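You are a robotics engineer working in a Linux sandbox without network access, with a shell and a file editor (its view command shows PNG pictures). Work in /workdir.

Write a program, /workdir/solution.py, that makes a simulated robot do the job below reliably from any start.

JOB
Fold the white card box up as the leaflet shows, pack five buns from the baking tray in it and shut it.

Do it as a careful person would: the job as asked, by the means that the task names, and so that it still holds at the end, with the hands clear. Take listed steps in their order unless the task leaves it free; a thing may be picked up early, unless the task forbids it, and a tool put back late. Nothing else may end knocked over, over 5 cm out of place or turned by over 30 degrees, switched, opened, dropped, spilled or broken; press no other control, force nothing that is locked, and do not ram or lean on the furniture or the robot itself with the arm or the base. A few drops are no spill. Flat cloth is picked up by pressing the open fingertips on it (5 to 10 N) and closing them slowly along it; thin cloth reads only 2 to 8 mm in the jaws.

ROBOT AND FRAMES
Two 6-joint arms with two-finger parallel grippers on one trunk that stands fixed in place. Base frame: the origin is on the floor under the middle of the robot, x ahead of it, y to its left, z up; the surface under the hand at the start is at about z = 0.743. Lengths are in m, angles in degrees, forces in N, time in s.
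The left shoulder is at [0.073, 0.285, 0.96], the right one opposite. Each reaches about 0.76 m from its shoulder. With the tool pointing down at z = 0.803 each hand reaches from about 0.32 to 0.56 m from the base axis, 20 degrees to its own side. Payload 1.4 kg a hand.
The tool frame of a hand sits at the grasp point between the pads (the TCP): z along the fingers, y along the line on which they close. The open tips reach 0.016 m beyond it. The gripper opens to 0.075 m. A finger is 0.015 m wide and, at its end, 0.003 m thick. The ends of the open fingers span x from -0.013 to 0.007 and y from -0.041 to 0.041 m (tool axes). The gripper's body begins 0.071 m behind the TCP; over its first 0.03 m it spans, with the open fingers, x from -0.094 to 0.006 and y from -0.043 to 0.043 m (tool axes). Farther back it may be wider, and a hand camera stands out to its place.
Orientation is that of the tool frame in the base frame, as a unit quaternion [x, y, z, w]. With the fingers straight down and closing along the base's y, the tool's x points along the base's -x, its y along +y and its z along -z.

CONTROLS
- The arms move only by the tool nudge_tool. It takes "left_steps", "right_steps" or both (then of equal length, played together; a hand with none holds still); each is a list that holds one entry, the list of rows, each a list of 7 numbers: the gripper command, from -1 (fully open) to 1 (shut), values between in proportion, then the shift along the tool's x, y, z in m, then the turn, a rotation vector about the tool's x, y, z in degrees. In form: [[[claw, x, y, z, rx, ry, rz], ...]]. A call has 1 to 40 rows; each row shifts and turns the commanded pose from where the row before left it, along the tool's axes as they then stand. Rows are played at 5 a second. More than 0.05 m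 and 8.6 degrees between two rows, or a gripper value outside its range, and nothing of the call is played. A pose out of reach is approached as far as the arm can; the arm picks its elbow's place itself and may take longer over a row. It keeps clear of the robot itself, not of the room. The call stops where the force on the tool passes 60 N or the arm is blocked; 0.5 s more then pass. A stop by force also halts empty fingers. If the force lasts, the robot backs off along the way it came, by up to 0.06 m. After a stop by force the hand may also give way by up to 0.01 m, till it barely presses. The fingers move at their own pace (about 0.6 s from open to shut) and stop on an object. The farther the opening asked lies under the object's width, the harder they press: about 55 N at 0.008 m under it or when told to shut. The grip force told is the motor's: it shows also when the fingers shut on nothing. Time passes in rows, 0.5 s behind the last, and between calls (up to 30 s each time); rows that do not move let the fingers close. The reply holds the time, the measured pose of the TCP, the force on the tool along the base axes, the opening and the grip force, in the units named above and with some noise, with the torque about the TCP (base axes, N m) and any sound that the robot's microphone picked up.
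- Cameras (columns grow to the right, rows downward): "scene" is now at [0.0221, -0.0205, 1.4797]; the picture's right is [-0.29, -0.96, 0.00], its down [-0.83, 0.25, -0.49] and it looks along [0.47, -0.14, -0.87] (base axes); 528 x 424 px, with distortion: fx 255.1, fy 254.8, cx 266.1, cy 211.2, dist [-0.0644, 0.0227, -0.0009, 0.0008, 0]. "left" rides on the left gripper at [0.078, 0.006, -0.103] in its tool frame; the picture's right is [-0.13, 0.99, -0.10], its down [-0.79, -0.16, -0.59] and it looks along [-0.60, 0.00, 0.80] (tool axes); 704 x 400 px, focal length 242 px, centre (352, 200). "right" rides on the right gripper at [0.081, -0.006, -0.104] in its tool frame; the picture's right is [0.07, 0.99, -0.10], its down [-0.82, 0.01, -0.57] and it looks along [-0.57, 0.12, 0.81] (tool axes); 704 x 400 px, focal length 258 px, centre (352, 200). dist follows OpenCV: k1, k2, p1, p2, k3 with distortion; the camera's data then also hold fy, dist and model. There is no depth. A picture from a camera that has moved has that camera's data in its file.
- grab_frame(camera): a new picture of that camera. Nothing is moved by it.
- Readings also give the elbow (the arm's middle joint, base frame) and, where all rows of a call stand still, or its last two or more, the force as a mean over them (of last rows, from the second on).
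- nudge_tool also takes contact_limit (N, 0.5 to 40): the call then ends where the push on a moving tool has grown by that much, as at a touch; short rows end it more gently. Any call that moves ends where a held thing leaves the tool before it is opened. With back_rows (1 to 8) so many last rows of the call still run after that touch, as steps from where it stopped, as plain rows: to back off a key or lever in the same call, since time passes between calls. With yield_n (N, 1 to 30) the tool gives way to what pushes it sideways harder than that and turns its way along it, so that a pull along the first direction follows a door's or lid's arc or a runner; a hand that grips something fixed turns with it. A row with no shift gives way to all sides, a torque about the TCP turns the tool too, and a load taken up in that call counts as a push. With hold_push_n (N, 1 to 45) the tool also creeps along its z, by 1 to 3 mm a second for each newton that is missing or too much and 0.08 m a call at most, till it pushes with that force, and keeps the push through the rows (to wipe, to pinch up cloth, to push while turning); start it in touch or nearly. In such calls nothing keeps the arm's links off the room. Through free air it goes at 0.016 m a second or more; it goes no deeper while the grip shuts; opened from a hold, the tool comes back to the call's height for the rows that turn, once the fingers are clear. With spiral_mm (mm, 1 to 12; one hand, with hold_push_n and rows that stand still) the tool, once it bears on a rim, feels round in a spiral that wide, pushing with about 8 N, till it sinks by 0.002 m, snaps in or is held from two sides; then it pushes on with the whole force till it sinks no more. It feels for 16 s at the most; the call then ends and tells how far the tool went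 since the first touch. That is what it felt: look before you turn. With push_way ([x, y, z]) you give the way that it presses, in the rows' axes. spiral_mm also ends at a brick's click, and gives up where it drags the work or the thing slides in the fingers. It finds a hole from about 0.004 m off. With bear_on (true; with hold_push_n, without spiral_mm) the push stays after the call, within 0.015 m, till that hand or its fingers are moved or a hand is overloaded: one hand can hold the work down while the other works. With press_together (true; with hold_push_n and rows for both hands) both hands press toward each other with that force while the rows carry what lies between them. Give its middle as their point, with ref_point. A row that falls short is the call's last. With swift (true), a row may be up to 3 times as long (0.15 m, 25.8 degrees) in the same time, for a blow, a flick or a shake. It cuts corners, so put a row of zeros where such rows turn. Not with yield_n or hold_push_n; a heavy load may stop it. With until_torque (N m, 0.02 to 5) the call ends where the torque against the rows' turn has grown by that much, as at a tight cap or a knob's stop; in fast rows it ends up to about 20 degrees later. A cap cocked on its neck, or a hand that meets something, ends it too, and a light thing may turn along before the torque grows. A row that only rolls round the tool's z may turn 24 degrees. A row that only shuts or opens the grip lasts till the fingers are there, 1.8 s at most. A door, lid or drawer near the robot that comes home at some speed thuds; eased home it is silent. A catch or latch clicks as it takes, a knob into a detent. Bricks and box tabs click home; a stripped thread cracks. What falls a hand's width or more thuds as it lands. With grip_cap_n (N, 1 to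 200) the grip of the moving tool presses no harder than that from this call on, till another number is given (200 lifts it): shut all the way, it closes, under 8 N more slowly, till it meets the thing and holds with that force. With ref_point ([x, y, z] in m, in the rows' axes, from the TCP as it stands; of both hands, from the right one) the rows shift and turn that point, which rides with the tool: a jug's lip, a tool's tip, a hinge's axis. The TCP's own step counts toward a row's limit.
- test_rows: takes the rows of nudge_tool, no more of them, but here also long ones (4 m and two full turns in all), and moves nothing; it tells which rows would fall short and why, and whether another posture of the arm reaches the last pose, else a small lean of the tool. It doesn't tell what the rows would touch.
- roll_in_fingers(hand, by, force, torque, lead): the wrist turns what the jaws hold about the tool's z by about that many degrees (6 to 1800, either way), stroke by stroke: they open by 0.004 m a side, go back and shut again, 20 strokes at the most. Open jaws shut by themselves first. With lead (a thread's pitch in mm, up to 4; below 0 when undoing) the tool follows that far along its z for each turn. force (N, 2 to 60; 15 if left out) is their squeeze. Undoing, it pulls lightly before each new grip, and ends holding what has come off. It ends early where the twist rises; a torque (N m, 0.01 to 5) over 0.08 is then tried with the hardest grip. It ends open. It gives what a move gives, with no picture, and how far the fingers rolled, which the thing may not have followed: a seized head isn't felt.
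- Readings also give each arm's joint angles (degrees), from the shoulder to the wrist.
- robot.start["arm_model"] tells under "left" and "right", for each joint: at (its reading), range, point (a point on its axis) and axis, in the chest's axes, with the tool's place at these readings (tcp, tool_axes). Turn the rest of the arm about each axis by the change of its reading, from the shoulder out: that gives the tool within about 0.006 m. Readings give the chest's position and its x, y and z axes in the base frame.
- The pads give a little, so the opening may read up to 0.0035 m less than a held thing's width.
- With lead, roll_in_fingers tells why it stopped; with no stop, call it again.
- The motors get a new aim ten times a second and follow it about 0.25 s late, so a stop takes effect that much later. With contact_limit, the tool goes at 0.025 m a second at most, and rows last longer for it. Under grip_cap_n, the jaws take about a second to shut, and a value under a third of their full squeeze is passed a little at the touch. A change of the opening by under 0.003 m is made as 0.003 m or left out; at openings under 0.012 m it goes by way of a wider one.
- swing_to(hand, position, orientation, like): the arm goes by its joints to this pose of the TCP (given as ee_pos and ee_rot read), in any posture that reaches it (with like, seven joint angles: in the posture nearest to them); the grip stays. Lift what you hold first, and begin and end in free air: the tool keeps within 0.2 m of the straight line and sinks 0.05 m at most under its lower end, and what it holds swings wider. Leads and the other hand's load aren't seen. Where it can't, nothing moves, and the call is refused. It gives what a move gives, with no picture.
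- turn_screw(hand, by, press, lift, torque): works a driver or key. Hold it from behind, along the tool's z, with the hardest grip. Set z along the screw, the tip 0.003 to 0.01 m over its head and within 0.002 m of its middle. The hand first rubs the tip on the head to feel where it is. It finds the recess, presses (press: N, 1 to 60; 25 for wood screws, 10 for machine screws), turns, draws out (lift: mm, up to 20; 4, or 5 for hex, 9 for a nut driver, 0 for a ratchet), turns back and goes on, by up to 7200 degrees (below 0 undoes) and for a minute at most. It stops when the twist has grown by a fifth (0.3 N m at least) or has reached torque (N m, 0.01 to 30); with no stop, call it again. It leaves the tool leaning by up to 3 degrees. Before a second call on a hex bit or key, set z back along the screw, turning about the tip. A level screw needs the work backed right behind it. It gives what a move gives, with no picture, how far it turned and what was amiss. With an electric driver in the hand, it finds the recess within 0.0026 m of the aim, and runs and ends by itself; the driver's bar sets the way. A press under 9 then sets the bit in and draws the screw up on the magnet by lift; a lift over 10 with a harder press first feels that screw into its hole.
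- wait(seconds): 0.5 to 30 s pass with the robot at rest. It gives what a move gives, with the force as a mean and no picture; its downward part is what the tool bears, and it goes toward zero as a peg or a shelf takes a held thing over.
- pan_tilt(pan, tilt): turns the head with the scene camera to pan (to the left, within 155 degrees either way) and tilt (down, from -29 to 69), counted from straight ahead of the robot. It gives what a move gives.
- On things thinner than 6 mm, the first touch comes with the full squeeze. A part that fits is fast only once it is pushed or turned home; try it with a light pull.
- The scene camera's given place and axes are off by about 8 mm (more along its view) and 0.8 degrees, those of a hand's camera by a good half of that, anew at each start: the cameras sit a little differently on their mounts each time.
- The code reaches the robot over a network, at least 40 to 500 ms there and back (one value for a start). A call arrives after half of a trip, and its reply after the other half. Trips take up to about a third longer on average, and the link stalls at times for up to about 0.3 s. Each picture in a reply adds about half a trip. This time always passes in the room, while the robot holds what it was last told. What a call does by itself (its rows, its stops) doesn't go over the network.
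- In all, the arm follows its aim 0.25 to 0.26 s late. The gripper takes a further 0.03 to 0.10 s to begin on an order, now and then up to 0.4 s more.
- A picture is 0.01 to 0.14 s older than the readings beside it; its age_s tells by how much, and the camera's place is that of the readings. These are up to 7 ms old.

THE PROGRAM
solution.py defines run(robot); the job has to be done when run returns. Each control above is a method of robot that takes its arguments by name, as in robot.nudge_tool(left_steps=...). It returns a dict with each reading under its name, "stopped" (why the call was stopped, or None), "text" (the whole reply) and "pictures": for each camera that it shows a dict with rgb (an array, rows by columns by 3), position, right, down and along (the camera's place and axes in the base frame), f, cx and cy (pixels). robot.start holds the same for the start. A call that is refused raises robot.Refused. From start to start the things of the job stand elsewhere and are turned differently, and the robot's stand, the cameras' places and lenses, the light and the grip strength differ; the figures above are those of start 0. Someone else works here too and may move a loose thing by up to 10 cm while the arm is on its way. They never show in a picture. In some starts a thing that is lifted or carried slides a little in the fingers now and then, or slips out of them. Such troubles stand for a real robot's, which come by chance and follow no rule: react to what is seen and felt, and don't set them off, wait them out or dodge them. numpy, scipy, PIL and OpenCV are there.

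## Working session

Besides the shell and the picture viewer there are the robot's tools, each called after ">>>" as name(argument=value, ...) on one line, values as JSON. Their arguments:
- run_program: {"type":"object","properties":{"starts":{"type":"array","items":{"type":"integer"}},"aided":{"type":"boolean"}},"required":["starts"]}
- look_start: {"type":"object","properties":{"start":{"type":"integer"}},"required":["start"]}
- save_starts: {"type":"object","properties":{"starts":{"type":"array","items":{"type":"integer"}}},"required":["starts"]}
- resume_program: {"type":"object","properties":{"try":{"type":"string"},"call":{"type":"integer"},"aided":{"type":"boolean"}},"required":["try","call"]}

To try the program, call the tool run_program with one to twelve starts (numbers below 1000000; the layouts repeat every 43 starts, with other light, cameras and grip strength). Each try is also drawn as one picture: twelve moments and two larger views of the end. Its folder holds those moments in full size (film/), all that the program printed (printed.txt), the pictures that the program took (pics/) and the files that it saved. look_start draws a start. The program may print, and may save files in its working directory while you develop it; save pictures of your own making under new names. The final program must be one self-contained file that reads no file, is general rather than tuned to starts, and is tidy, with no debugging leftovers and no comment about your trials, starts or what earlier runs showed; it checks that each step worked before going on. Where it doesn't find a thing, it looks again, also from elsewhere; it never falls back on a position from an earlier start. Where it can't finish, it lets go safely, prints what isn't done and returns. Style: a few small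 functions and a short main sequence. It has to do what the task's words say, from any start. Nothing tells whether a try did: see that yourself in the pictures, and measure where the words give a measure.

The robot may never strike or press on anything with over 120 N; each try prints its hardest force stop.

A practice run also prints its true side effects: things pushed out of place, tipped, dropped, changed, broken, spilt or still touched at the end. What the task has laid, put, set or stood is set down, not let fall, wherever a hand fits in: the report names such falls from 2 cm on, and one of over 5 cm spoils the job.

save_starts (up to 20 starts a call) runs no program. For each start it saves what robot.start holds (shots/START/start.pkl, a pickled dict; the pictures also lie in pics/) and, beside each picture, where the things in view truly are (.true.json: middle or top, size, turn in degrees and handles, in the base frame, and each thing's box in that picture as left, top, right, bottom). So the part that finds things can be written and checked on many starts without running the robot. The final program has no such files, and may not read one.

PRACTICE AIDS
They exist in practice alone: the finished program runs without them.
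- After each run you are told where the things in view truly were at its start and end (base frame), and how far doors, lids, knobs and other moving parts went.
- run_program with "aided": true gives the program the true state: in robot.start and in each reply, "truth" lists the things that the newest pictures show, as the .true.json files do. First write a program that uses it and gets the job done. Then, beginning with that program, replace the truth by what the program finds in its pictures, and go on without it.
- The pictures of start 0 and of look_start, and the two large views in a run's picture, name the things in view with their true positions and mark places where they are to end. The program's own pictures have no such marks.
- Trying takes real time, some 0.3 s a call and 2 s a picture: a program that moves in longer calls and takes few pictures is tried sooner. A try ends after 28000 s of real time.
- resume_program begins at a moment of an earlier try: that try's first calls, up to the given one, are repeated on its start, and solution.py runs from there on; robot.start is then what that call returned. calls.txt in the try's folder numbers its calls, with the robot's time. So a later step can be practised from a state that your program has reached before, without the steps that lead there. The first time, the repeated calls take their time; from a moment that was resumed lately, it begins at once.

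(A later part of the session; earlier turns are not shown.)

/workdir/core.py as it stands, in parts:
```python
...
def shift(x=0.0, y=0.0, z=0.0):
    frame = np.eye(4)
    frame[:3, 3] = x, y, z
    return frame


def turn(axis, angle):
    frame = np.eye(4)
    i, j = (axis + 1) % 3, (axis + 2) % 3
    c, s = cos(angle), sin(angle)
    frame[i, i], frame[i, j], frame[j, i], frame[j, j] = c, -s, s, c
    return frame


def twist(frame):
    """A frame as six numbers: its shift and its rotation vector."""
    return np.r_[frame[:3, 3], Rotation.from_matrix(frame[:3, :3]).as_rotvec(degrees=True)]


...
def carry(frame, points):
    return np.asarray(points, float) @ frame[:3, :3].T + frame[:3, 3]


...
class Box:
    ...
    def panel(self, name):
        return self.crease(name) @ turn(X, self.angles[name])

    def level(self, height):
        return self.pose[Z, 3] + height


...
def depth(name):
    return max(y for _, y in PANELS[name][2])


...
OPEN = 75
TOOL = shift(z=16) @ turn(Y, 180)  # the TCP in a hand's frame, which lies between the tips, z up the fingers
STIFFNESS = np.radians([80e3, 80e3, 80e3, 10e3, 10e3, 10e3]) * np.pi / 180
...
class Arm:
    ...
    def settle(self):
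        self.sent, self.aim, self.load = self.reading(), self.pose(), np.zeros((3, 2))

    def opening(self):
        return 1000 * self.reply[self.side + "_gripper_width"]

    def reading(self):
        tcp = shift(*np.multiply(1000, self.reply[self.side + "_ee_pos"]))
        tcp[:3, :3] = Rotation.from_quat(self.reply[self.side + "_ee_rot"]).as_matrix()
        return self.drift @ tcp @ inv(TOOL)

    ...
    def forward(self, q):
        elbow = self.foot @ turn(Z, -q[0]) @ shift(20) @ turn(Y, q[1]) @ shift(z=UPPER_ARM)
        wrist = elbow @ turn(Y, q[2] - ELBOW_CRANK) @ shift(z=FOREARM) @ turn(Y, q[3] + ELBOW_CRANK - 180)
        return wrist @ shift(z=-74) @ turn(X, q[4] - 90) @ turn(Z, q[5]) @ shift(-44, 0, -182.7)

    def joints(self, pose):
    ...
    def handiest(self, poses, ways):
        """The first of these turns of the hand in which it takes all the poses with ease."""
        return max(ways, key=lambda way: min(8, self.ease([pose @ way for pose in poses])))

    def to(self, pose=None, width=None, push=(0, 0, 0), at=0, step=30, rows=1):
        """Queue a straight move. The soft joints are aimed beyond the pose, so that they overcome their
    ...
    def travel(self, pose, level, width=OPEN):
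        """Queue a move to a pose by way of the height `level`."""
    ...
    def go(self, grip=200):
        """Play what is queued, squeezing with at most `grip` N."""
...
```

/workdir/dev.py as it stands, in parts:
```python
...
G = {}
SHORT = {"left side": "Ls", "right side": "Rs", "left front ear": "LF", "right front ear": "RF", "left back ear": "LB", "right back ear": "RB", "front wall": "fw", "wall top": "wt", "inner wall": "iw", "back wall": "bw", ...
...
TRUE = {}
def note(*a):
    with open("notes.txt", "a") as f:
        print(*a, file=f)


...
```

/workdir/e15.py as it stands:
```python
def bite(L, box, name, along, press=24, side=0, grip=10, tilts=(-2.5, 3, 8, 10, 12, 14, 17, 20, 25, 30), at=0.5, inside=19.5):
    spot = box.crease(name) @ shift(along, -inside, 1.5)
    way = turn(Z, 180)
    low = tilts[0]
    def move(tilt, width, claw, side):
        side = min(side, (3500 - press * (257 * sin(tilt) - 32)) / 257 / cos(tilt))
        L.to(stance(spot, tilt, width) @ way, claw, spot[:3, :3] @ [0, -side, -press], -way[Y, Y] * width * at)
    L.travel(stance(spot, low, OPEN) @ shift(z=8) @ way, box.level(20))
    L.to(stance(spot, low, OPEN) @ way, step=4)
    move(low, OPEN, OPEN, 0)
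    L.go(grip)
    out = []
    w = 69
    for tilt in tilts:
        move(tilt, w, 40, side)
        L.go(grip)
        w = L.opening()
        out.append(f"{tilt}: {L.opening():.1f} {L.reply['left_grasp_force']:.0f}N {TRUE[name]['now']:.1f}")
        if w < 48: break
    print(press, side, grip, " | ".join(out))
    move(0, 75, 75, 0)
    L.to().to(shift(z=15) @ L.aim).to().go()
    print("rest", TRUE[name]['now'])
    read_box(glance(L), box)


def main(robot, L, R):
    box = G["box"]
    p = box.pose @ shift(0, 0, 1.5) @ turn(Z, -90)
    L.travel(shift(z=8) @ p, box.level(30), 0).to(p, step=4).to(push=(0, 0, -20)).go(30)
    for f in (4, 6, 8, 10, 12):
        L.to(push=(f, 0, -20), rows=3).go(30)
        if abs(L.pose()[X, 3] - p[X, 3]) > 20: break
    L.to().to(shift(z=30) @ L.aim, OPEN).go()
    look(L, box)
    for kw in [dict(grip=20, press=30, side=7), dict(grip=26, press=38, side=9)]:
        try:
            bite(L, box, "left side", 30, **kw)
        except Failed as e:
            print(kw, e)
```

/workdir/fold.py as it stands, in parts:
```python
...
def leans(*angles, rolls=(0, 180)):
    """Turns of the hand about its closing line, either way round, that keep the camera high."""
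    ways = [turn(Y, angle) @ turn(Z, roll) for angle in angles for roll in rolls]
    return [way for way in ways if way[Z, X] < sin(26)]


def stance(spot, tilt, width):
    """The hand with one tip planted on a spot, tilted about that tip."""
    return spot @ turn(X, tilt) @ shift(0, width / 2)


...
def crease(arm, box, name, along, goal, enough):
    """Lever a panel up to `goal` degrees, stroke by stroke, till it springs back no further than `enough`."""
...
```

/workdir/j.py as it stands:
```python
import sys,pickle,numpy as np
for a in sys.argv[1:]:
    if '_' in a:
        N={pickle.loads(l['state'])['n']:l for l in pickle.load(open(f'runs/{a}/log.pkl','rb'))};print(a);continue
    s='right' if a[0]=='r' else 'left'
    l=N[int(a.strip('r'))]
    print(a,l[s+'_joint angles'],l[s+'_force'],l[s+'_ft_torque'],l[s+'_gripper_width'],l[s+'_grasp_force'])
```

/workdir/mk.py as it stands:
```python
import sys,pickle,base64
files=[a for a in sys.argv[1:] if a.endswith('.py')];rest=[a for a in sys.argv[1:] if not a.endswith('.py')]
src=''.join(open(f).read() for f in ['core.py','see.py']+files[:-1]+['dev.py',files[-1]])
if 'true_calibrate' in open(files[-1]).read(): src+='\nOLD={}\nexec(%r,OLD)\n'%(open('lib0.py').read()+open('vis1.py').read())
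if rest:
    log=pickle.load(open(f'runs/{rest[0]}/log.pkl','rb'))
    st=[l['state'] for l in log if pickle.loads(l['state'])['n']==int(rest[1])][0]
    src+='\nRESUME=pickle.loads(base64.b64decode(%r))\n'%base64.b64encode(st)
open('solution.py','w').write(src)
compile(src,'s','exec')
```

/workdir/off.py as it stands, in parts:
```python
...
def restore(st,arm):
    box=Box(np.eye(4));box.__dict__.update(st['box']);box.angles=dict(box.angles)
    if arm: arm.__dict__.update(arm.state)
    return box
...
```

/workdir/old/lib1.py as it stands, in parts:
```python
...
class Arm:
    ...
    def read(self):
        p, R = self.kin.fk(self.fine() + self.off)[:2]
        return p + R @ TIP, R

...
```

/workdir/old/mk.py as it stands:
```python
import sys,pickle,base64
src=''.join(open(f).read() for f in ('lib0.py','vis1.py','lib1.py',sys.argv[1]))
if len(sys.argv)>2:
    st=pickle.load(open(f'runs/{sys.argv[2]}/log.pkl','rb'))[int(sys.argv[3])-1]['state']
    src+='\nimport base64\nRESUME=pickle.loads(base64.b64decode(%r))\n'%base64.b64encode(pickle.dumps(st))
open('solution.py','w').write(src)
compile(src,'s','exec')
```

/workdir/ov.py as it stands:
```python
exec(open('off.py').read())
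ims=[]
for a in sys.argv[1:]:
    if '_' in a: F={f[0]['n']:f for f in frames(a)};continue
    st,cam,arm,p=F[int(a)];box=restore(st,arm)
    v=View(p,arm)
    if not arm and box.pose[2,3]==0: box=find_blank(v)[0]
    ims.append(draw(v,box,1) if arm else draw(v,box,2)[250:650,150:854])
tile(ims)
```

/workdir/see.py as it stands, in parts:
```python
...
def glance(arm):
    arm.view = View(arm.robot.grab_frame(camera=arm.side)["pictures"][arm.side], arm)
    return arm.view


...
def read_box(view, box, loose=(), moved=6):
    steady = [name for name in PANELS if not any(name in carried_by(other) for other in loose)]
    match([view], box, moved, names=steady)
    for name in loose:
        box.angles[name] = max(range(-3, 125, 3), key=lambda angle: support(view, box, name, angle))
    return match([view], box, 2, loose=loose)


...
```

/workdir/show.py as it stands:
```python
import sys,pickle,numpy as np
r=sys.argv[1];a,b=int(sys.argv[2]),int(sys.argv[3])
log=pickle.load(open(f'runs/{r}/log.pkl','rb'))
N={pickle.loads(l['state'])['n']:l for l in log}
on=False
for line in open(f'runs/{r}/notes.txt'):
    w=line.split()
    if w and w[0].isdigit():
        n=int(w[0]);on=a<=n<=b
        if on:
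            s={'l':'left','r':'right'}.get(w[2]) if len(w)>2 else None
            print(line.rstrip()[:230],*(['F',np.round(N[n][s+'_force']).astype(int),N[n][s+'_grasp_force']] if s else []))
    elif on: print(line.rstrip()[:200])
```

```bash
cd /workdir && cat > t9.py <<'E'
exec(open('off.py').read())
log=pickle.load(open(f'runs/{sys.argv[1]}/log.pkl','rb'))
for l in log:
    st=pickle.loads(l['state'])
    if l['call']!='nudge_tool' or not int(sys.argv[2])<=st['n']<=int(sys.argv[3]): continue
    arm=Arm(types.SimpleNamespace(start=st['start']),'left'); arm.state=st['left']; box=restore(st,arm)
    q=arm.joints(arm.reading()); tau=(arm.joints(arm.sent)-q)*STIFFNESS
    w=arm.opening(); B=inv(box.pose)
    H=B@arm.forward(q+arm.offsets); s=np.sign(H[X,Y])*np.sign(-H[X,3])
    def f(q):
        h=B@arm.forward(q+arm.offsets)
        return np.r_[carry(h,[0,s*w/2,0]),np.radians(twist(h@inv(H))[3:])]
    J=np.array([(f(q+0.01*n)-f(q))*100 for n in np.eye(6)])
    W=np.linalg.solve(J,tau)
    if W[2]<-5: print(st['n'],f"w {w:.1f} G {l['left_grasp_force']:.0f}",W[:3],np.round(W[3:]),st['true']['left side']['now'], f"tilt {np.degrees(np.arcsin(-s*H[Z,Y])):.1f}")
E
python3 t9.py 025_start8 13 54; python3 t9.py 030_start8 13 54;  python3 t9.py 026_start7 11 30
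```

```text
15 w 75.0 G 0 [ -2.2   0.5 -24.3] [-197. -885.  -67.] 0.0 tilt -1.2
17 w 67.0 G 2 [  4.2  -2.  -24.7] [593. 773. 308.] 0.0 tilt -1.7
19 w 66.1 G 11 [  3.2   0.8 -23.9] [-144.  568.   79.] 1.0 tilt -1.1
21 w 65.9 G 10 [  3.9   0.1 -24.1] [ 24. 770. 157.] 2.3 tilt -0.1
23 w 65.9 G 10 [  4.   -0.5 -24.2] [166. 794. 193.] 3.7 tilt 0.9
25 w 65.9 G 10 [  4.3  -0.9 -24.2] [285. 882. 225.] 5.2 tilt 1.9
27 w 65.7 G 10 [  5.5  -0.4 -23.9] [ 177. 1198.  209.] 6.1 tilt 2.6
29 w 65.7 G 8 [  3.2   1.1 -23.6] [-263.  600.   97.] 9.1 tilt 4.8
31 w 51.0 G 0 [ -0.2   1.6 -22.4] [-520.   12.   18.] 0.0 tilt 6.9
37 w 74.8 G 0 [  0.2   0.4 -24.9] [ -51. -362.   72.] 0.0 tilt -1.3
39 w 63.0 G 11 [ -0.4   3.1 -23.6] [-730. -411. -170.] 0.1 tilt -1.8
41 w 63.0 G 11 [  1.7   2.5 -23.2] [-589.  219.  -93.] 0.8 tilt -1.1
43 w 62.8 G 10 [  1.3   2.5 -23.5] [-610.  105.  -84.] 2.1 tilt -0.2
45 w 62.8 G 10 [  0.4   4.1 -23. ] [-1017.  -120.  -186.] 3.4 tilt 0.7
47 w 62.8 G 10 [  0.5   1.8 -23.7] [-450.  -78.  -56.] 5.0 tilt 2.0
49 w 62.8 G 10 [  2.8   0.4 -23.8] [-48. 537.  82.] 6.0 tilt 2.8
51 w 62.4 G 14 [  0.    2.3 -23.4] [-603. -187.  -54.] 8.8 tilt 4.9
53 w 62.2 G 13 [  1.4   2.4 -23.3] [-598.  161.    2.] 12.3 tilt 7.6
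13 w 75.0 G 0 [  1.5  -1.6 -25.2] [424. 258. 199.] 0.0 tilt -1.0
14 w 66.6 G 13 [  3.9  -1.  -24.1] [326. 940. 206.] -0.0 tilt -1.5
15 w 66.4 G 12 [  4.1  -0.1 -24.1] [ 75. 997. 170.] 6.4 tilt 3.0
16 w 66.4 G 12 [  3.6   0.4 -24.1] [-45. 854. 132.] 6.4 tilt 3.0
17 w 66.4 G 12 [  2.5   0.8 -23.8] [-197.  590.   81.] 6.4 tilt 3.0
18 w 66.4 G 11 [  2.5   0.8 -23.8] [-197.  590.   81.] 6.4 tilt 3.0
19 w 66.1 G 11 [  4.9  -1.  -24.2] [ 316. 1244.  209.] 10.3 tilt 5.8
20 w 66.1 G 11 [  5.3  -1.2 -24.3] [ 368. 1327.  224.] 10.4 tilt 5.8
21 w 66.1 G 10 [  5.3  -1.2 -24.3] [ 368. 1327.  224.] 10.4 tilt 5.8
22 w 66.1 G 11 [  5.3  -1.2 -24.3] [ 368. 1327.  224.] 10.4 tilt 5.8
23 w 66.1 G 10 [  5.3  -1.2 -24.3] [ 368. 1327.  224.] 10.4 tilt 5.8
24 w 66.1 G 10 [  5.3  -1.2 -24.3] [ 368. 1327.  224.] 10.4 tilt 5.8
25 w 66.1 G 10 [  5.3  -1.2 -24.3] [ 368. 1327.  224.] 10.4 tilt 5.8
26 w 65.9 G 10 [  5.3  -1.2 -24.3] [ 368. 1330.  224.] 10.4 tilt 5.8
27 w 65.9 G 10 [  2.5   0.5 -24. ] [-110.  592.   97.] 10.5 tilt 6.0
28 w 65.9 G 9 [  5.2  -0.8 -24.1] [ 253. 1310.  214.] 11.3 tilt 6.7
29 w 65.9 G 10 [  6.   -1.3 -24.2] [ 403. 1522.  223.] 11.3 tilt 6.7
30 w 65.9 G 10 [  6.   -1.3 -24.2] [ 403. 1522.  223.] 11.3 tilt 6.7
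31 w 51.4 G 0 [  1.9   0.3 -22.8] [-150.  697.  108.] 0.0 tilt 7.1
34 w 75.0 G 0 [  2.   -1.1 -38. ] [371. 564. 216.] 0.0 tilt -0.2
35 w 63.6 G 2 [  0.9   1.8 -35.8] [-411.  429.  -21.] 0.0 tilt -0.6
36 w 62.4 G 15 [  3.6   0.6 -36.2] [ -72. 1077.  122.] 7.6 tilt 4.9
37 w 61.9 G 15 [  4.9  -0.2 -36.2] [ 115. 1390.  173.] 14.1 tilt 9.8
38 w 61.7 G 15 [  7.   -1.7 -36.7] [ 518. 1918.  250.] 16.0 tilt 11.6
39 w 39.5 G 0 [  0.9   0.4 -34.4] [-260.  719.   78.] 1.0 tilt 12.3
11 w 66.9 G 14 [  0.6  -0.5 -24. ] [ 13. -38.  11.] 0.6 tilt -0.8
12 w 38.6 G 0 [ -2.1  -1.9 -19. ] [ 457. -381.  -43.] 10.3 tilt 30.1
16 w 68.8 G 21 [  3.2  -2.2 -23.1] [369. 925.   2.] 10.7 tilt 1.3
17 w 61.2 G 8 [  7.3  -2.2 -22.9] [ 353. 1867. -415.] 55.1 tilt 31.8
21 w 65.1 G 13 [ -0.7  -2.4 -22.2] [469. -83. 105.] 23.7 tilt 1.9
22 w 54.1 G 7 [ -1.6  -1.7 -20.6] [ 363. -505.  -49.] 69.8 tilt 32.6
26 w 65.5 G 14 [  1.7  -1.3 -22.7] [210. 570. -48.] 32.5 tilt 1.5
27 w 50.1 G 7 [  3.1  -1.7 -21.9] [ 288.  743. -277.] 82.0 tilt 32.3
```

```bash
cd /workdir && python3 - <<'E'
s=open('e15.py').read()
s=s[:s.index("def main")]+'''def main(robot, L, R):
    box = G["box"]
    for name, along, inside in [("left back ear", -20, 12.8), ("left lid wing", 100, 28.3), ("lid flap", 0, 28.6), ("inner wall", 0, 23.3), ("left side", -30, 19.5)]:
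        try:
            print(name)
            bite(L, box, name, along, inside=inside, grip=11)
        except Failed as e:
            print(e); L.queue = []; L.settle()
'''
s=s.replace("way = turn(Z, 180)","way = L.handiest([stance(spot, 0, OPEN), stance(spot, 30, OPEN)], leans(0, 10, -10, 20, -20))\n    L.travel(stance(spot, 0, OPEN) @ shift(z=90) @ way, box.level(90)).to().go()\n    read_box(glance(L), box)")
open('e15.py','w').write(s)
E
python3 mk.py fold.py e15.py 024_start8 10
```

```text
(no output)
```

>>> resume_program(try="024_start8", call=10, aided=true)

```text
start 8: the program ran to its end; ended at 119 s after 59 calls; force stops 0; side effects: the hand isn't clear of bun box; picture: runs/032_start8/film.png
truly, at the start (base frame, m): white card box middle [0.441, 0.195, 0.743], turned 11.0 degrees; bun middle [0.519, -0.124, 0.759], turned -74.0 degrees; white card box inside top [0.44, 0.196, 0.744], turned 11.0 degrees; bun middle [0.367, -0.158, 0.759], turned 98.0 degrees; bun middle [0.461, -0.17, 0.759], turned 111.0 degrees; bun middle [0.408, -0.231, 0.759], turned -46.0 degrees; bun middle [0.565, -0.178, 0.759], turned 106.0 degrees; white card box left front ear middle [0.35, 0.052, 0.743], turned to -0.0 degrees (shut 90.0, open 0.0); white card box left side middle [0.327, 0.173, 0.743], turned to 0.0 degrees (shut 90.0, open 0.0); white card box front wall middle [0.463, 0.075, 0.743], turned to -0.0 degrees (shut 90.0, open 0.0); white card box wall top middle [0.469, 0.048, 0.743], turned to -0.0 degrees (shut 90.0, open 0.0); white card box inner wall middle [0.474, 0.021, 0.743], turned to 0.0 degrees (shut 90.0, open 0.0); white card box left back ear middle [0.304, 0.291, 0.743], turned to 0.0 degrees (shut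 90.0, open 0.0); white card box back wall middle [0.418, 0.314, 0.743], turned to -0.0 degrees (shut 90.0, open 0.0); baking tray middle [0.467, -0.178, 0.746], turned 107.0 degrees; white card box right front ear middle [0.578, 0.096, 0.743], turned to -0.0 degrees (shut 90.0, open 0.0)
truly, at the end (base frame, m): white card box middle [0.437, 0.196, 0.743], turned 11.0 degrees; bun middle [0.519, -0.124, 0.759], turned -74.0 degrees; white card box inside top [0.436, 0.198, 0.744], turned 11.0 degrees; bun middle [0.367, -0.158, 0.759], turned 98.0 degrees; bun middle [0.461, -0.17, 0.759], turned 111.0 degrees; bun middle [0.408, -0.231, 0.759], turned -46.0 degrees; bun middle [0.565, -0.178, 0.759], turned 106.0 degrees; white card box left side middle [0.323, 0.173, 0.743], turned to 0.1 degrees (shut 90.0, open 0.0); white card box left front ear middle [0.347, 0.053, 0.743], turned to 0.0 degrees (shut 90.0, open 0.0); white card box front wall middle [0.461, 0.077, 0.743], turned to 0.0 degrees (shut 90.0, open 0.0); white card box left back ear middle [0.299, 0.291, 0.747], turned to 10.2 degrees (shut 90.0, open 0.0); white card box wall top middle [0.466, 0.05, 0.743], turned to 0.3 degrees (shut 90.0, open 0.0); white card box back wall middle [0.412, 0.315, 0.743], turned to -0.0 degrees (shut 90.0, open 0.0); white card box inner wall middle [0.472, 0.023, 0.743], turned to -0.1 degrees (shut 90.0, open 0.0); white card box right side middle [0.55, 0.219, 0.743], turned to 0.0 degrees (shut 90.0, open 0.0); white card box right front ear middle [0.575, 0.099, 0.743], turned to 0.0 degrees (shut 90.0, open 0.0)
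truly, parts that move: white card box left front ear turns from 90 (shut) to 0 (open) degrees: -0 at the start, -0 to -0 on the way, 0 at the end; white card box left side turns from 90 (shut) to 0 (open) degrees: 0 at the start, -0.1 to 13 on the way, 0.1 at the end; white card box front wall turns from 90 (shut) to 0 (open) degrees: -0 at the start, -0 to -0 on the way, 0 at the end; white card box wall top turns from 90 (shut) to 0 (open) degrees: -0 at the start, -0 to 11.3 on the way, 0.3 at the end; white card box inner wall turns from 90 (shut) to 0 (open) degrees: 0 at the start, -0.1 to 10.9 on the way, -0.1 at the end; white card box left back ear turns from 90 (shut) to 0 (open) degrees: 0 at the start, 0 to 36.3 on the way, 10.2 at the end; white card box back wall turns from 90 (shut) to 0 (open) degrees: -0 at the start, -0.1 to -0 on the way, -0 at the end; white card box right front ear turns from 90 (shut) to 0 (open) degrees: -0 at the start, -0 to -0 on the way, 0 at the end
left back ear
24 0 11 -2.5: 68.9 14N 0.1 | 3: 68.5 13N 6.8 | 8: 68.3 11N 12.9 | 10: 68.0 10N 15.2 | 12: 67.8 9N 18.1 | 14: 67.6 8N 20.3 | 17: 65.7 7N 24.1 | 20: 58.2 6N 26.8 | 25: 52.9 8N 30.9 | 30: 52.9 8N 36.3
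rest 10.1
left lid wing
24 0 11 -2.5: 63.2 0N 0.1 | 3: 62.2 10N 9.0 | 8: 39.9 0N 0.3
rest 0.3
lid flap
24 0 11 -2.5: 70.8 7N 0.1 | 3: 70.3 13N 7.5 | 8: 69.7 11N 16.2 | 10: 69.5 9N 19.1 | 12: 69.1 7N 22.8 | 14: 56.1 0N 5.7 | 17: 42.0 0N 5.7
rest 5.7
inner wall
24 0 11 -2.5: 73.1 8N -0.1 | 3: 72.9 7N 3.0 | 8: 71.8 10N 6.3 | 10: 71.6 8N 7.8 | 12: 71.4 8N 9.1 | 14: 69.7 8N 10.9 | 17: 53.3 0N -0.1 | 20: 42.4 0N -0.1
rest -0.1
left side
24 0 11 -2.5: 64.0 5N 0.0 | 3: 63.4 12N 6.7 | 8: 63.0 10N 13.0 | 10: 47.3 0N 0.1
rest 0.1
```

```bash
cd /workdir && cat > e15.py <<'E'


def bite(L, box, name, along, press=24, grip=10, tilts=(-2.5, 3, 8, 11, 14, 17), claws=(40,) * 9, at=0.5):
    inside = 70 - depth(name)
    spot = box.crease(name) @ shift(along, -inside, 1.5)
    way = L.handiest([stance(spot, 0, OPEN), stance(spot, 30, OPEN)], leans(0, 10, -10, 20, -20))
    L.travel(stance(spot, 0, OPEN) @ shift(z=90) @ way, box.level(90)).to().go()
    read_box(glance(L), box)
    spot = box.crease(name) @ shift(along, -inside, 1.5)
    low = tilts[0]
    def move(tilt, width, claw, rows=1):
        L.to(stance(spot, tilt, width) @ way, claw, (0, 0, -press), -way[Y, Y] * width * at, rows=rows)
    L.travel(stance(spot, low, OPEN) @ shift(z=8) @ way, box.level(20))
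    L.to(stance(spot, low, OPEN) @ way, step=4)
    move(low, OPEN, OPEN)
    L.go(grip)
    out = []
    w = 69
    for tilt, claw in zip(tilts, claws):
        move(tilt, w, claw)
        L.go(grip)
        w = L.opening()
        out.append(f"{tilt}: {L.opening():.1f} {L.reply['left_grasp_force']:.0f}N {TRUE[name]['now']:.1f}")
        if w < 48: break
    print(press, grip, " | ".join(out))
    move(0, 75, 75, 3)
    L.to().to(shift(z=15) @ L.aim).to().go()
    print("rest", TRUE[name]['now'])
    box.angles[name] = TRUE[name]['now']


def main(robot, L, R):
    box = G["box"]
    for name, along, kw in [("left side", 30, dict(press=45, grip=22)), ("left lid wing", 100, dict(press=45, grip=200, claws=(64, 64, 61, 61, 58, 58))), ("right side", -30, dict(press=45, grip=200, claws=(64, 64, 61, 61, 58, 58)))]:
        try:
            print(name)
            bite(L, box, name, along, **kw)
        except Failed as e:
            print(e); L.queue = []; L.settle()
E
python3 mk.py fold.py e15.py 024_start8 10
```

```text
(no output)
```

>>> resume_program(try="024_start8", call=10, aided=true)

```text
start 8: the program ran to its end; ended at 69 s after 18 calls; force stops 1, the hardest at 67 N; side effects: bun box lid is still touched; picture: runs/033_start8/film.png
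truly, at the start (base frame, m): white card box middle [0.441, 0.195, 0.743], turned 11.0 degrees; bun middle [0.519, -0.124, 0.759], turned -74.0 degrees; white card box inside top [0.44, 0.196, 0.744], turned 11.0 degrees; bun middle [0.367, -0.158, 0.759], turned 98.0 degrees; bun middle [0.461, -0.17, 0.759], turned 111.0 degrees; bun middle [0.408, -0.231, 0.759], turned -46.0 degrees; bun middle [0.565, -0.178, 0.759], turned 106.0 degrees; white card box left front ear middle [0.35, 0.052, 0.743], turned to -0.0 degrees (shut 90.0, open 0.0); white card box left side middle [0.327, 0.173, 0.743], turned to 0.0 degrees (shut 90.0, open 0.0); white card box front wall middle [0.463, 0.075, 0.743], turned to -0.0 degrees (shut 90.0, open 0.0); white card box wall top middle [0.469, 0.048, 0.743], turned to -0.0 degrees (shut 90.0, open 0.0); white card box inner wall middle [0.474, 0.021, 0.743], turned to 0.0 degrees (shut 90.0, open 0.0); white card box left back ear middle [0.304, 0.291, 0.743], turned to 0.0 degrees (shut 90.0, open 0.0); white card box back wall middle [0.418, 0.314, 0.743], turned to -0.0 degrees (shut 90.0, open 0.0); baking tray middle [0.467, -0.178, 0.746], turned 107.0 degrees; white card box right front ear middle [0.578, 0.096, 0.743], turned to -0.0 degrees (shut 90.0, open 0.0)
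truly, at the end (base frame, m): white card box middle [0.463, 0.068, 0.743], turned 8.0 degrees; bun middle [0.525, -0.172, 0.759], turned -84.0 degrees; white card box inside top [0.463, 0.07, 0.744], turned 8.0 degrees; bun middle [0.37, -0.181, 0.759], turned 89.0 degrees; bun middle [0.46, -0.208, 0.759], turned 102.0 degrees; bun middle [0.398, -0.26, 0.759], turned -56.0 degrees; bun middle [0.562, -0.232, 0.759], turned 97.0 degrees; white card box back wall middle [0.446, 0.188, 0.743], turned to -0.0 degrees (shut 90.0, open 0.0); white card box lid middle [0.431, 0.303, 0.743], turned to 0.0 degrees (shut 90.0, open 0.0); white card box right back ear middle [0.561, 0.204, 0.743], turned to 0.0 degrees (shut 90.0, open 0.0); white card box right lid wing middle [0.535, 0.321, 0.743], turned to 0.5 degrees (shut 90.0, open 0.0); white card box left back ear middle [0.332, 0.172, 0.746], turned to 0.1 degrees (shut 90.0, open 0.0); white card box left lid wing middle [0.325, 0.292, 0.743], turned to 0.1 degrees (shut 90.0, open 0.0); white card box lid flap middle [0.415, 0.414, 0.743], turned to 0.1 degrees (shut 90.0, open 0.0); white card box right side middle [0.578, 0.084, 0.743], turned to 0.0 degrees (shut 90.0, open 0.0); white card box left side middle [0.348, 0.052, 0.746], turned to 7.7 degrees (shut 90.0, open 0.0)
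truly, parts that move: white card box left front ear turns from 90 (shut) to 0 (open) degrees: -0 at the start, -0 to -0 on the way, 0 at the end; white card box left side turns from 90 (shut) to 0 (open) degrees: 0 at the start, 0 to 27.1 on the way, 7.7 at the end; white card box front wall turns from 90 (shut) to 0 (open) degrees: -0 at the start, -0 to 0.1 on the way, 0.1 at the end; white card box wall top turns from 90 (shut) to 0 (open) degrees: -0 at the start, -0 to -0 on the way, -0 at the end; white card box inner wall turns from 90 (shut) to 0 (open) degrees: 0 at the start, 0 to 0 on the way, 0 at the end; white card box left back ear turns from 90 (shut) to 0 (open) degrees: 0 at the start, 0 to 0.1 on the way, 0.1 at the end; white card box back wall turns from 90 (shut) to 0 (open) degrees: -0 at the start, -0.1 to 0.1 on the way, -0 at the end; white card box right front ear turns from 90 (shut) to 0 (open) degrees: -0 at the start, -0 to -0 on the way, -0 at the end
left side
45 22 -2.5: 65.5 19N 0.1 | 3: 65.1 19N 7.5 | 8: 64.7 19N 14.7 | 11: 64.3 20N 18.6 | 14: 63.8 20N 23.2 | 17: 63.2 19N 27.1
rest 7.7
left lid wing
the left arm was stopped on its way
right side
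the left arm was stopped on its way
```

```bash
cd /workdir && python3 show.py 033_start8 13 60 | cut -c1-300; grep -v "^ " runs/033_start8/notes.txt | tail -3 | cut -c80-600; python3 j.py 033_start8 23 25 26
```

```text
13 32s l [-109   30   91] err [-1  0 -1  0  0  0] w 75.0/75 | box 441 195 743 11 F [1 0 0] 0.2
15 36s l [-121   36   -4] err [-12   6  -4   1   2   0] w 75.0/75 | box 441 195 743 11 F [-2  2 48] 0.1
16 38s l [-116   37   -4] err [-11   7  -4   1   2   0] w 65.5/40 | box 440 194 743 11 F [ 1  1 42] 19.2
17 39s l [-115   35   -1] err [-11   5  -4   2   2   0] w 65.1/40 | box 440 194 743 11 Ls8 F [-2 -2 44] 19.4
18 41s l [-114   34    2] err [-10   4  -4   2   2   0] w 64.7/40 | box 440 194 743 11 Ls15 F [-2 -1 43] 18.8
19 42s l [-113   34    4] err [-10   4  -4   1   2   0] w 64.3/40 | box 440 194 743 11 Ls19 F [-2 -2 45] 19.9
20 44s l [-112   33    6] err [-9  3 -3  1  2  0] w 63.8/40 | box 440 194 743 11 Ls23 F [-1  0 44] 19.5
21 45s l [-111   33    7] err [-9  3 -4  1  2  0] w 63.2/40 | box 440 194 743 11 Ls27 F [-3  0 44] 19.2
22 48s l [-108   30   18] err [1 0 1 0 0 0] w 75.0/75 | box 440 194 743 11 Ls8 F [ 0 -1  0] 0.0
23 57s l [-95 246  91] err [ 1 -1  0  0  0  0] w 75.0/75 | box 440 194 743 11 Ls8 F [1 0 0] 0.0
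25 61s l [-108  241   -4] err [-12  -6  -4  -1   3   0] w 75.0/75 | box 440 194 743 11 Ls8 left hand out of reach, approached as far as the arm can: row 13 (row 13: the arm would meet the robot's body; short by 0.018 m and 4.0 deg F [ 2  0 36] 0.1
26 66s l [11 32 18] err [-98   2 -73   6  21  -3] w 74.1/75 | box 473 69 743 7 Ls8 F [-2  5 19] 0.0
28 69s l [-8 34 26] err [-116    4   26    2   23   -4] w 75.0/75 | box 463 68 743 8 Ls8 stops so far: 1, the hardest at 67 N stopped in row 8 (left hand): the force on the tool passed its limit at 67 N (the readings are from afte F [-9  1  2] 0.0
 743 11 Ls8 left hand out of reach, approached as far as the arm can: row 13 (row 13: the arm would meet the robot's body; short by 0.018 m and 4.0 degrees)
Ls8
743 8 Ls8 stops so far: 1, the hardest at 67 N stopped in row 8 (left hand): the force on the tool passed its limit at 67 N (the readings are from after the stop); the commanded pose is now the measured one
033_start8
23 [-31.0, 14.5, 0.0, 119.7, 51.9, 92.5, 68.5] [0.6, -0.5, -0.4] [0.02, -0.03, 0.03] 0.075 0.0
25 [-31.8, 27.7, 0.0, 129.1, 30.0, 91.5, 68.3] [2.3, 0.2, 35.8] [0.45, -1.84, 0.18] 0.075 0.1
26 [5.0, 65.9, 0.0, 53.5, 88.5, 93.7, 101.9] [-2.3, 5.1, 18.7] [0.1, -0.73, 0.13] 0.0741 0.0
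```

```bash
cd /workdir && cat > e16.py <<'E'


def main(robot, L, R):
    box = G["box"]
    name = "left side"
    spot = box.crease(name) @ shift(30, -45, 1.5)
    way = L.handiest([stance(spot, 0, OPEN), stance(spot, 30, OPEN)], leans(0, 10, -10, 20, -20))
    def move(tilt, width, rows=1):
        L.to(stance(spot, tilt, width) @ way, width, (0, 0, -20), -way[Y, Y] * width * 0.5, rows=rows)
    L.travel(stance(spot, 3, OPEN) @ shift(z=8) @ way, box.level(80)).to(stance(spot, 3, OPEN) @ way, step=4)
    move(3, OPEN)
    L.go()
    out = []
    for w in (66, 62, 58, 54, 50, 54, 58, 62, 75):
        move(3, w, 3)
        L.go()
        out.append(f"{w}: {L.opening():.1f} {L.reply['left_grasp_force']:.1f}N {TRUE[name]['now']:.1f}")
    print(" | ".join(out))
    L.to().to(shift(z=60) @ L.aim).go()
    hold = box.panel(name) @ shift(70, 25) @ turn(X, -90) @ turn(X, 90 - box.angles[name]) @ way
    L.travel(hold, box.level(60), 40).to(width=0, rows=4).go()
    out = []
    for z in (0, 15, 30, 50, 80):
        L.to(shift(z=z) @ hold, rows=3).go()
        out.append(f"{z}: {TRUE[name]['now']:.1f} {TRUE['']['tilt']} {L.reply['left_force']} {L.reply['left_ft_torque']}")
    print("\n".join(out))
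    robot.grab_frame(camera="scene")
    print({SHORT[k]: TRUE[k]["now"] for k in SHORT})
E
python3 mk.py fold.py e16.py 026_start7 40
```

```text
(no output)
```

>>> resume_program(try="026_start7", call=40, aided=true)

```text
start 7: the program ran to its end; ended at 129 s after 20 calls; force stops 0; side effects: bun box left side is still touched; bun box left back ear is still touched; picture: runs/034_start7/film.png
truly, at the start (base frame, m): white card box middle [0.414, 0.245, 0.733], turned -1.0 degrees; bun middle [0.472, -0.262, 0.748], turned 77.0 degrees; white card box inside top [0.414, 0.246, 0.734], turned -1.0 degrees; bun middle [0.467, -0.172, 0.748], turned -101.0 degrees; bun middle [0.406, -0.224, 0.748], turned 42.0 degrees; bun middle [0.528, -0.089, 0.748], turned -33.0 degrees; bun middle [0.431, -0.041, 0.748], turned 81.0 degrees; white card box front wall middle [0.412, 0.123, 0.733], turned to -0.0 degrees (shut 90.0, open 0.0); white card box left front ear middle [0.296, 0.124, 0.733], turned to -0.0 degrees (shut 90.0, open 0.0); white card box wall top middle [0.412, 0.096, 0.733], turned to -0.0 degrees (shut 90.0, open 0.0); baking tray middle [0.461, -0.153, 0.736], turned -12.0 degrees; white card box inner wall middle [0.412, 0.068, 0.733], turned to 0.0 degrees (shut 90.0, open 0.0); white card box left side middle [0.297, 0.246, 0.733], turned to 0.0 degrees (shut 90.0, open 0.0); white card box right front ear middle [0.528, 0.121, 0.733], turned to -0.0 degrees (shut 90.0, open 0.0); white card box right side middle [0.53, 0.243, 0.733], turned to 0.0 degrees (shut 90.0, open 0.0); white card box back wall middle [0.415, 0.366, 0.733], turned to -0.0 degrees (shut 90.0, open 0.0)
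truly, at the end (base frame, m): white card box middle [0.395, 0.233, 0.781], turned 1.0 degrees; bun middle [0.472, -0.262, 0.748], turned 77.0 degrees; white card box inside top [0.395, 0.235, 0.782], turned 1.0 degrees; bun middle [0.467, -0.172, 0.748], turned -101.0 degrees; bun middle [0.406, -0.224, 0.748], turned 42.0 degrees; bun middle [0.528, -0.089, 0.748], turned -33.0 degrees; bun middle [0.431, -0.041, 0.748], turned 81.0 degrees; white card box left back ear middle [0.306, 0.352, 0.836], turned to 0.0 degrees (shut 90.0, open 0.0); white card box left side middle [0.309, 0.231, 0.837], turned to 69.7 degrees (shut 90.0, open 0.0); white card box back wall middle [0.392, 0.354, 0.78], turned to -1.0 degrees (shut 90.0, open 0.0); white card box left lid wing middle [0.289, 0.471, 0.814], turned to 0.0 degrees (shut 90.0, open 0.0); white card box left front ear middle [0.311, 0.109, 0.837], turned to 0.0 degrees (shut 90.0, open 0.0); white card box lid middle [0.389, 0.47, 0.778], turned to -0.2 degrees (shut 90.0, open 0.0); white card box front wall middle [0.397, 0.112, 0.781], turned to 0.1 degrees (shut 90.0, open 0.0); white card box right back ear middle [0.501, 0.356, 0.741], turned to 0.0 degrees (shut 90.0, open 0.0); white card box right side middle [0.504, 0.235, 0.741], turned to 0.2 degrees (shut 90.0, open 0.0)
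truly, parts that move: white card box front wall turns from 90 (shut) to 0 (open) degrees: -0 at the start, -0 to 0.1 on the way, 0.1 at the end; white card box left front ear turns from 90 (shut) to 0 (open) degrees: -0 at the start, -0 to -0 on the way, 0 at the end; white card box wall top turns from 90 (shut) to 0 (open) degrees: -0 at the start, -0 to -0 on the way, -0 at the end; white card box inner wall turns from 90 (shut) to 0 (open) degrees: 0 at the start, 0 to 0 on the way, -0 at the end; white card box left side turns from 90 (shut) to 0 (open) degrees: 0 at the start, 0 to 119.7 on the way, 69.7 at the end; white card box right front ear turns from 90 (shut) to 0 (open) degrees: -0 at the start, -0 to -0 on the way, 0 at the end; white card box right side turns from 90 (shut) to 0 (open) degrees: 0 at the start, 0 to 0.2 on the way, 0.2 at the end; white card box back wall turns from 90 (shut) to 0 (open) degrees: -0 at the start, -1 to 0.1 on the way, -1 at the end
66: 65.3 0.0N 67.8 | 62: 62.1 0.1N 71.6 | 58: 58.2 0.1N 76.4 | 54: 54.1 0.1N 81.3 | 50: 49.9 0.1N 85.8 | 54: 54.1 0.0N 80.9 | 58: 58.0 0.1N 76.5 | 62: 61.9 0.2N 71.7 | 75: 74.7 0.2N 67.8
0: 88.1 0 [-0.1, -0.9, 2.4] [-0.06, -0.09, 0.04]
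15: 85.6 4 [-0.1, 1.2, -1.9] [0.01, -0.08, -0.04]
30: 82.1 7 [0.4, -1.3, -3.0] [-0.04, -0.11, 0.07]
50: 77.2 12 [0.0, 0.7, -2.1] [0.01, -0.06, 0.01]
80: 69.7 20 [-1.5, -0.9, -1.1] [-0.01, -0.02, 0.01]
{'Ls': 69.7, 'Rs': 0.2, 'LF': 0.0, 'RF': 0.0, 'LB': 0.0, 'RB': 0.0, 'fw': 0.1, 'wt': -0.0, 'iw': -0.0, 'bw': -1.0, 'lid': -0.2, 'Lw': 0.0, 'Rw': 0.0, 'fl': 0.0}
```

```bash
cd /workdir && cat > e16.py <<'E'


def main(robot, L, R):
    real = robot.real
    def probe(poses):
        rows, at = [], L.sent
        for p in poses:
            w = twist(inv(at @ TOOL) @ p @ TOOL); at = p
            rows.append([-1, *(w[:3] / 1000).tolist(), *w[3:].tolist()])
        return real.test_rows(left_steps=[rows])
    first = True
    for roll in (-90, 90, 0):
        for y in (100, 250, 400, 500):
            out = []
            for x in (260, 300, 340, 400, 500):
                r = probe([shift(x, y, z) @ turn(Z, roll) for z in (800, *range(740, 560, -10))])
                m = re.search(r"row (\d+)", r["text"])
                if m and first:
                    note({k: v for k, v in r.items() if k != "truth"}); first = False
                out.append(f"{760 - 10 * int(m[1])}{'b' if 'body' in r['text'] else 's' if 'itself' in r['text'] else 'r'}" if m else "ok")
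                if not m: ok = r
            note(roll, y, *out)
    note(ok["text"])
E
python3 mk.py fold.py e16.py 024_start8 10
```

```text
(no output)
```

>>> resume_program(try="024_start8", call=10, aided=true)

```text
start 8: the program ran to its end; ended at 41 s after 62 calls; force stops 0; side effects: none; picture: runs/035_start8/film.png
truly, at the start (base frame, m): white card box middle [0.441, 0.195, 0.743], turned 11.0 degrees; bun middle [0.519, -0.124, 0.759], turned -74.0 degrees; white card box inside top [0.44, 0.196, 0.744], turned 11.0 degrees; bun middle [0.367, -0.158, 0.759], turned 98.0 degrees; bun middle [0.461, -0.17, 0.759], turned 111.0 degrees; bun middle [0.408, -0.231, 0.759], turned -46.0 degrees; bun middle [0.565, -0.178, 0.759], turned 106.0 degrees; white card box left front ear middle [0.35, 0.052, 0.743], turned to -0.0 degrees (shut 90.0, open 0.0); white card box left side middle [0.327, 0.173, 0.743], turned to 0.0 degrees (shut 90.0, open 0.0); white card box front wall middle [0.463, 0.075, 0.743], turned to -0.0 degrees (shut 90.0, open 0.0); white card box wall top middle [0.469, 0.048, 0.743], turned to -0.0 degrees (shut 90.0, open 0.0); white card box inner wall middle [0.474, 0.021, 0.743], turned to 0.0 degrees (shut 90.0, open 0.0); white card box left back ear middle [0.304, 0.291, 0.743], turned to 0.0 degrees (shut 90.0, open 0.0); white card box back wall middle [0.418, 0.314, 0.743], turned to -0.0 degrees (shut 90.0, open 0.0); baking tray middle [0.467, -0.178, 0.746], turned 107.0 degrees; white card box right front ear middle [0.578, 0.096, 0.743], turned to -0.0 degrees (shut 90.0, open 0.0)
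truly, at the end (base frame, m): white card box middle [0.441, 0.195, 0.743], turned 11.0 degrees; bun middle [0.519, -0.124, 0.759], turned -74.0 degrees; white card box inside top [0.44, 0.196, 0.744], turned 11.0 degrees; bun middle [0.367, -0.158, 0.759], turned 98.0 degrees; bun middle [0.461, -0.17, 0.759], turned 111.0 degrees; bun middle [0.408, -0.231, 0.759], turned -46.0 degrees; bun middle [0.565, -0.178, 0.759], turned 106.0 degrees; white card box left back ear middle [0.304, 0.291, 0.743], turned to 0.0 degrees (shut 90.0, open 0.0); white card box back wall middle [0.418, 0.314, 0.743], turned to -0.0 degrees (shut 90.0, open 0.0); white card box left side middle [0.327, 0.173, 0.743], turned to 0.0 degrees (shut 90.0, open 0.0); white card box left lid wing middle [0.291, 0.411, 0.743], turned to 0.0 degrees (shut 90.0, open 0.0); white card box lid middle [0.396, 0.428, 0.743], turned to 0.0 degrees (shut 90.0, open 0.0); white card box right back ear middle [0.532, 0.335, 0.743], turned to 0.0 degrees (shut 90.0, open 0.0); white card box right lid wing middle [0.5, 0.451, 0.743], turned to 0.0 degrees (shut 90.0, open 0.0); white card box right side middle [0.555, 0.217, 0.743], turned to 0.0 degrees (shut 90.0, open 0.0); white card box lid flap middle [0.375, 0.537, 0.743], turned to 0.0 degrees (shut 90.0, open 0.0)
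truly, parts that move: white card box left front ear turns from 90 (shut) to 0 (open) degrees: -0 at the start, -0 to -0 on the way, -0 at the end; white card box left side turns from 90 (shut) to 0 (open) degrees: 0 at the start, 0 to 0 on the way, 0 at the end; white card box front wall turns from 90 (shut) to 0 (open) degrees: -0 at the start, -0 to -0 on the way, -0 at the end; white card box wall top turns from 90 (shut) to 0 (open) degrees: -0 at the start, -0 to -0 on the way, -0 at the end; white card box inner wall turns from 90 (shut) to 0 (open) degrees: 0 at the start, 0 to 0 on the way, 0 at the end; white card box left back ear turns from 90 (shut) to 0 (open) degrees: 0 at the start, 0 to 0 on the way, 0 at the end; white card box back wall turns from 90 (shut) to 0 (open) degrees: -0 at the start, -0 to -0 on the way, -0 at the end; white card box right front ear turns from 90 (shut) to 0 (open) degrees: -0 at the start, -0 to -0 on the way, -0 at the end
```

```bash
cd /workdir && cut -c1-900 runs/035_start8/notes.txt
```

```text
-90 100 ok ok ok ok ok
-90 250 ok ok ok ok ok
-90 400 ok ok ok ok ok
{'stopped': None, 'text': 'left hand would fall short: row 1, 2, 3, 4, 5, 6, 7, 8, 9, 10, 11, 12, 13, 14, 15, 16, 17, 18, 19 (row 1: joint 6 at its end (1 is at the shoulder); short by 0.014 m and 6.0 degrees; no clear posture reaches the last pose from here; it does with the tool turned by [11.0, 11.0, 0.0] degrees about the base axes)', 'left hand would fall short': 'row 1, 2, 3, 4, 5, 6, 7, 8, 9, 10, 11, 12, 13, 14, 15, 16, 17, 18, 19 (row 1: joint 6 at its end (1 is at the shoulder); short by 0.014 m and 6.0 degrees; no clear posture reaches the last pose from here; it does with the tool turned by [11.0, 11.0, 0.0] degrees about the base axes)', 'pictures':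 {}}
-90 500 750r 750r 740r ok ok
90 100 750r 750r 740r ok ok
90 250 ok ok ok ok ok
90 400 ok ok ok ok ok
90 500 ok ok ok ok ok
0 100 720b ok ok ok 570r
0 250 720b ok ok ok ok
0 400 720b ok ok ok ok
0 500 ok ok ok ok 580r
every row is in reach
```

```bash
cd /workdir && python3 ov.py 026_start7 70 72 75 67
```

```text
(no output)
```

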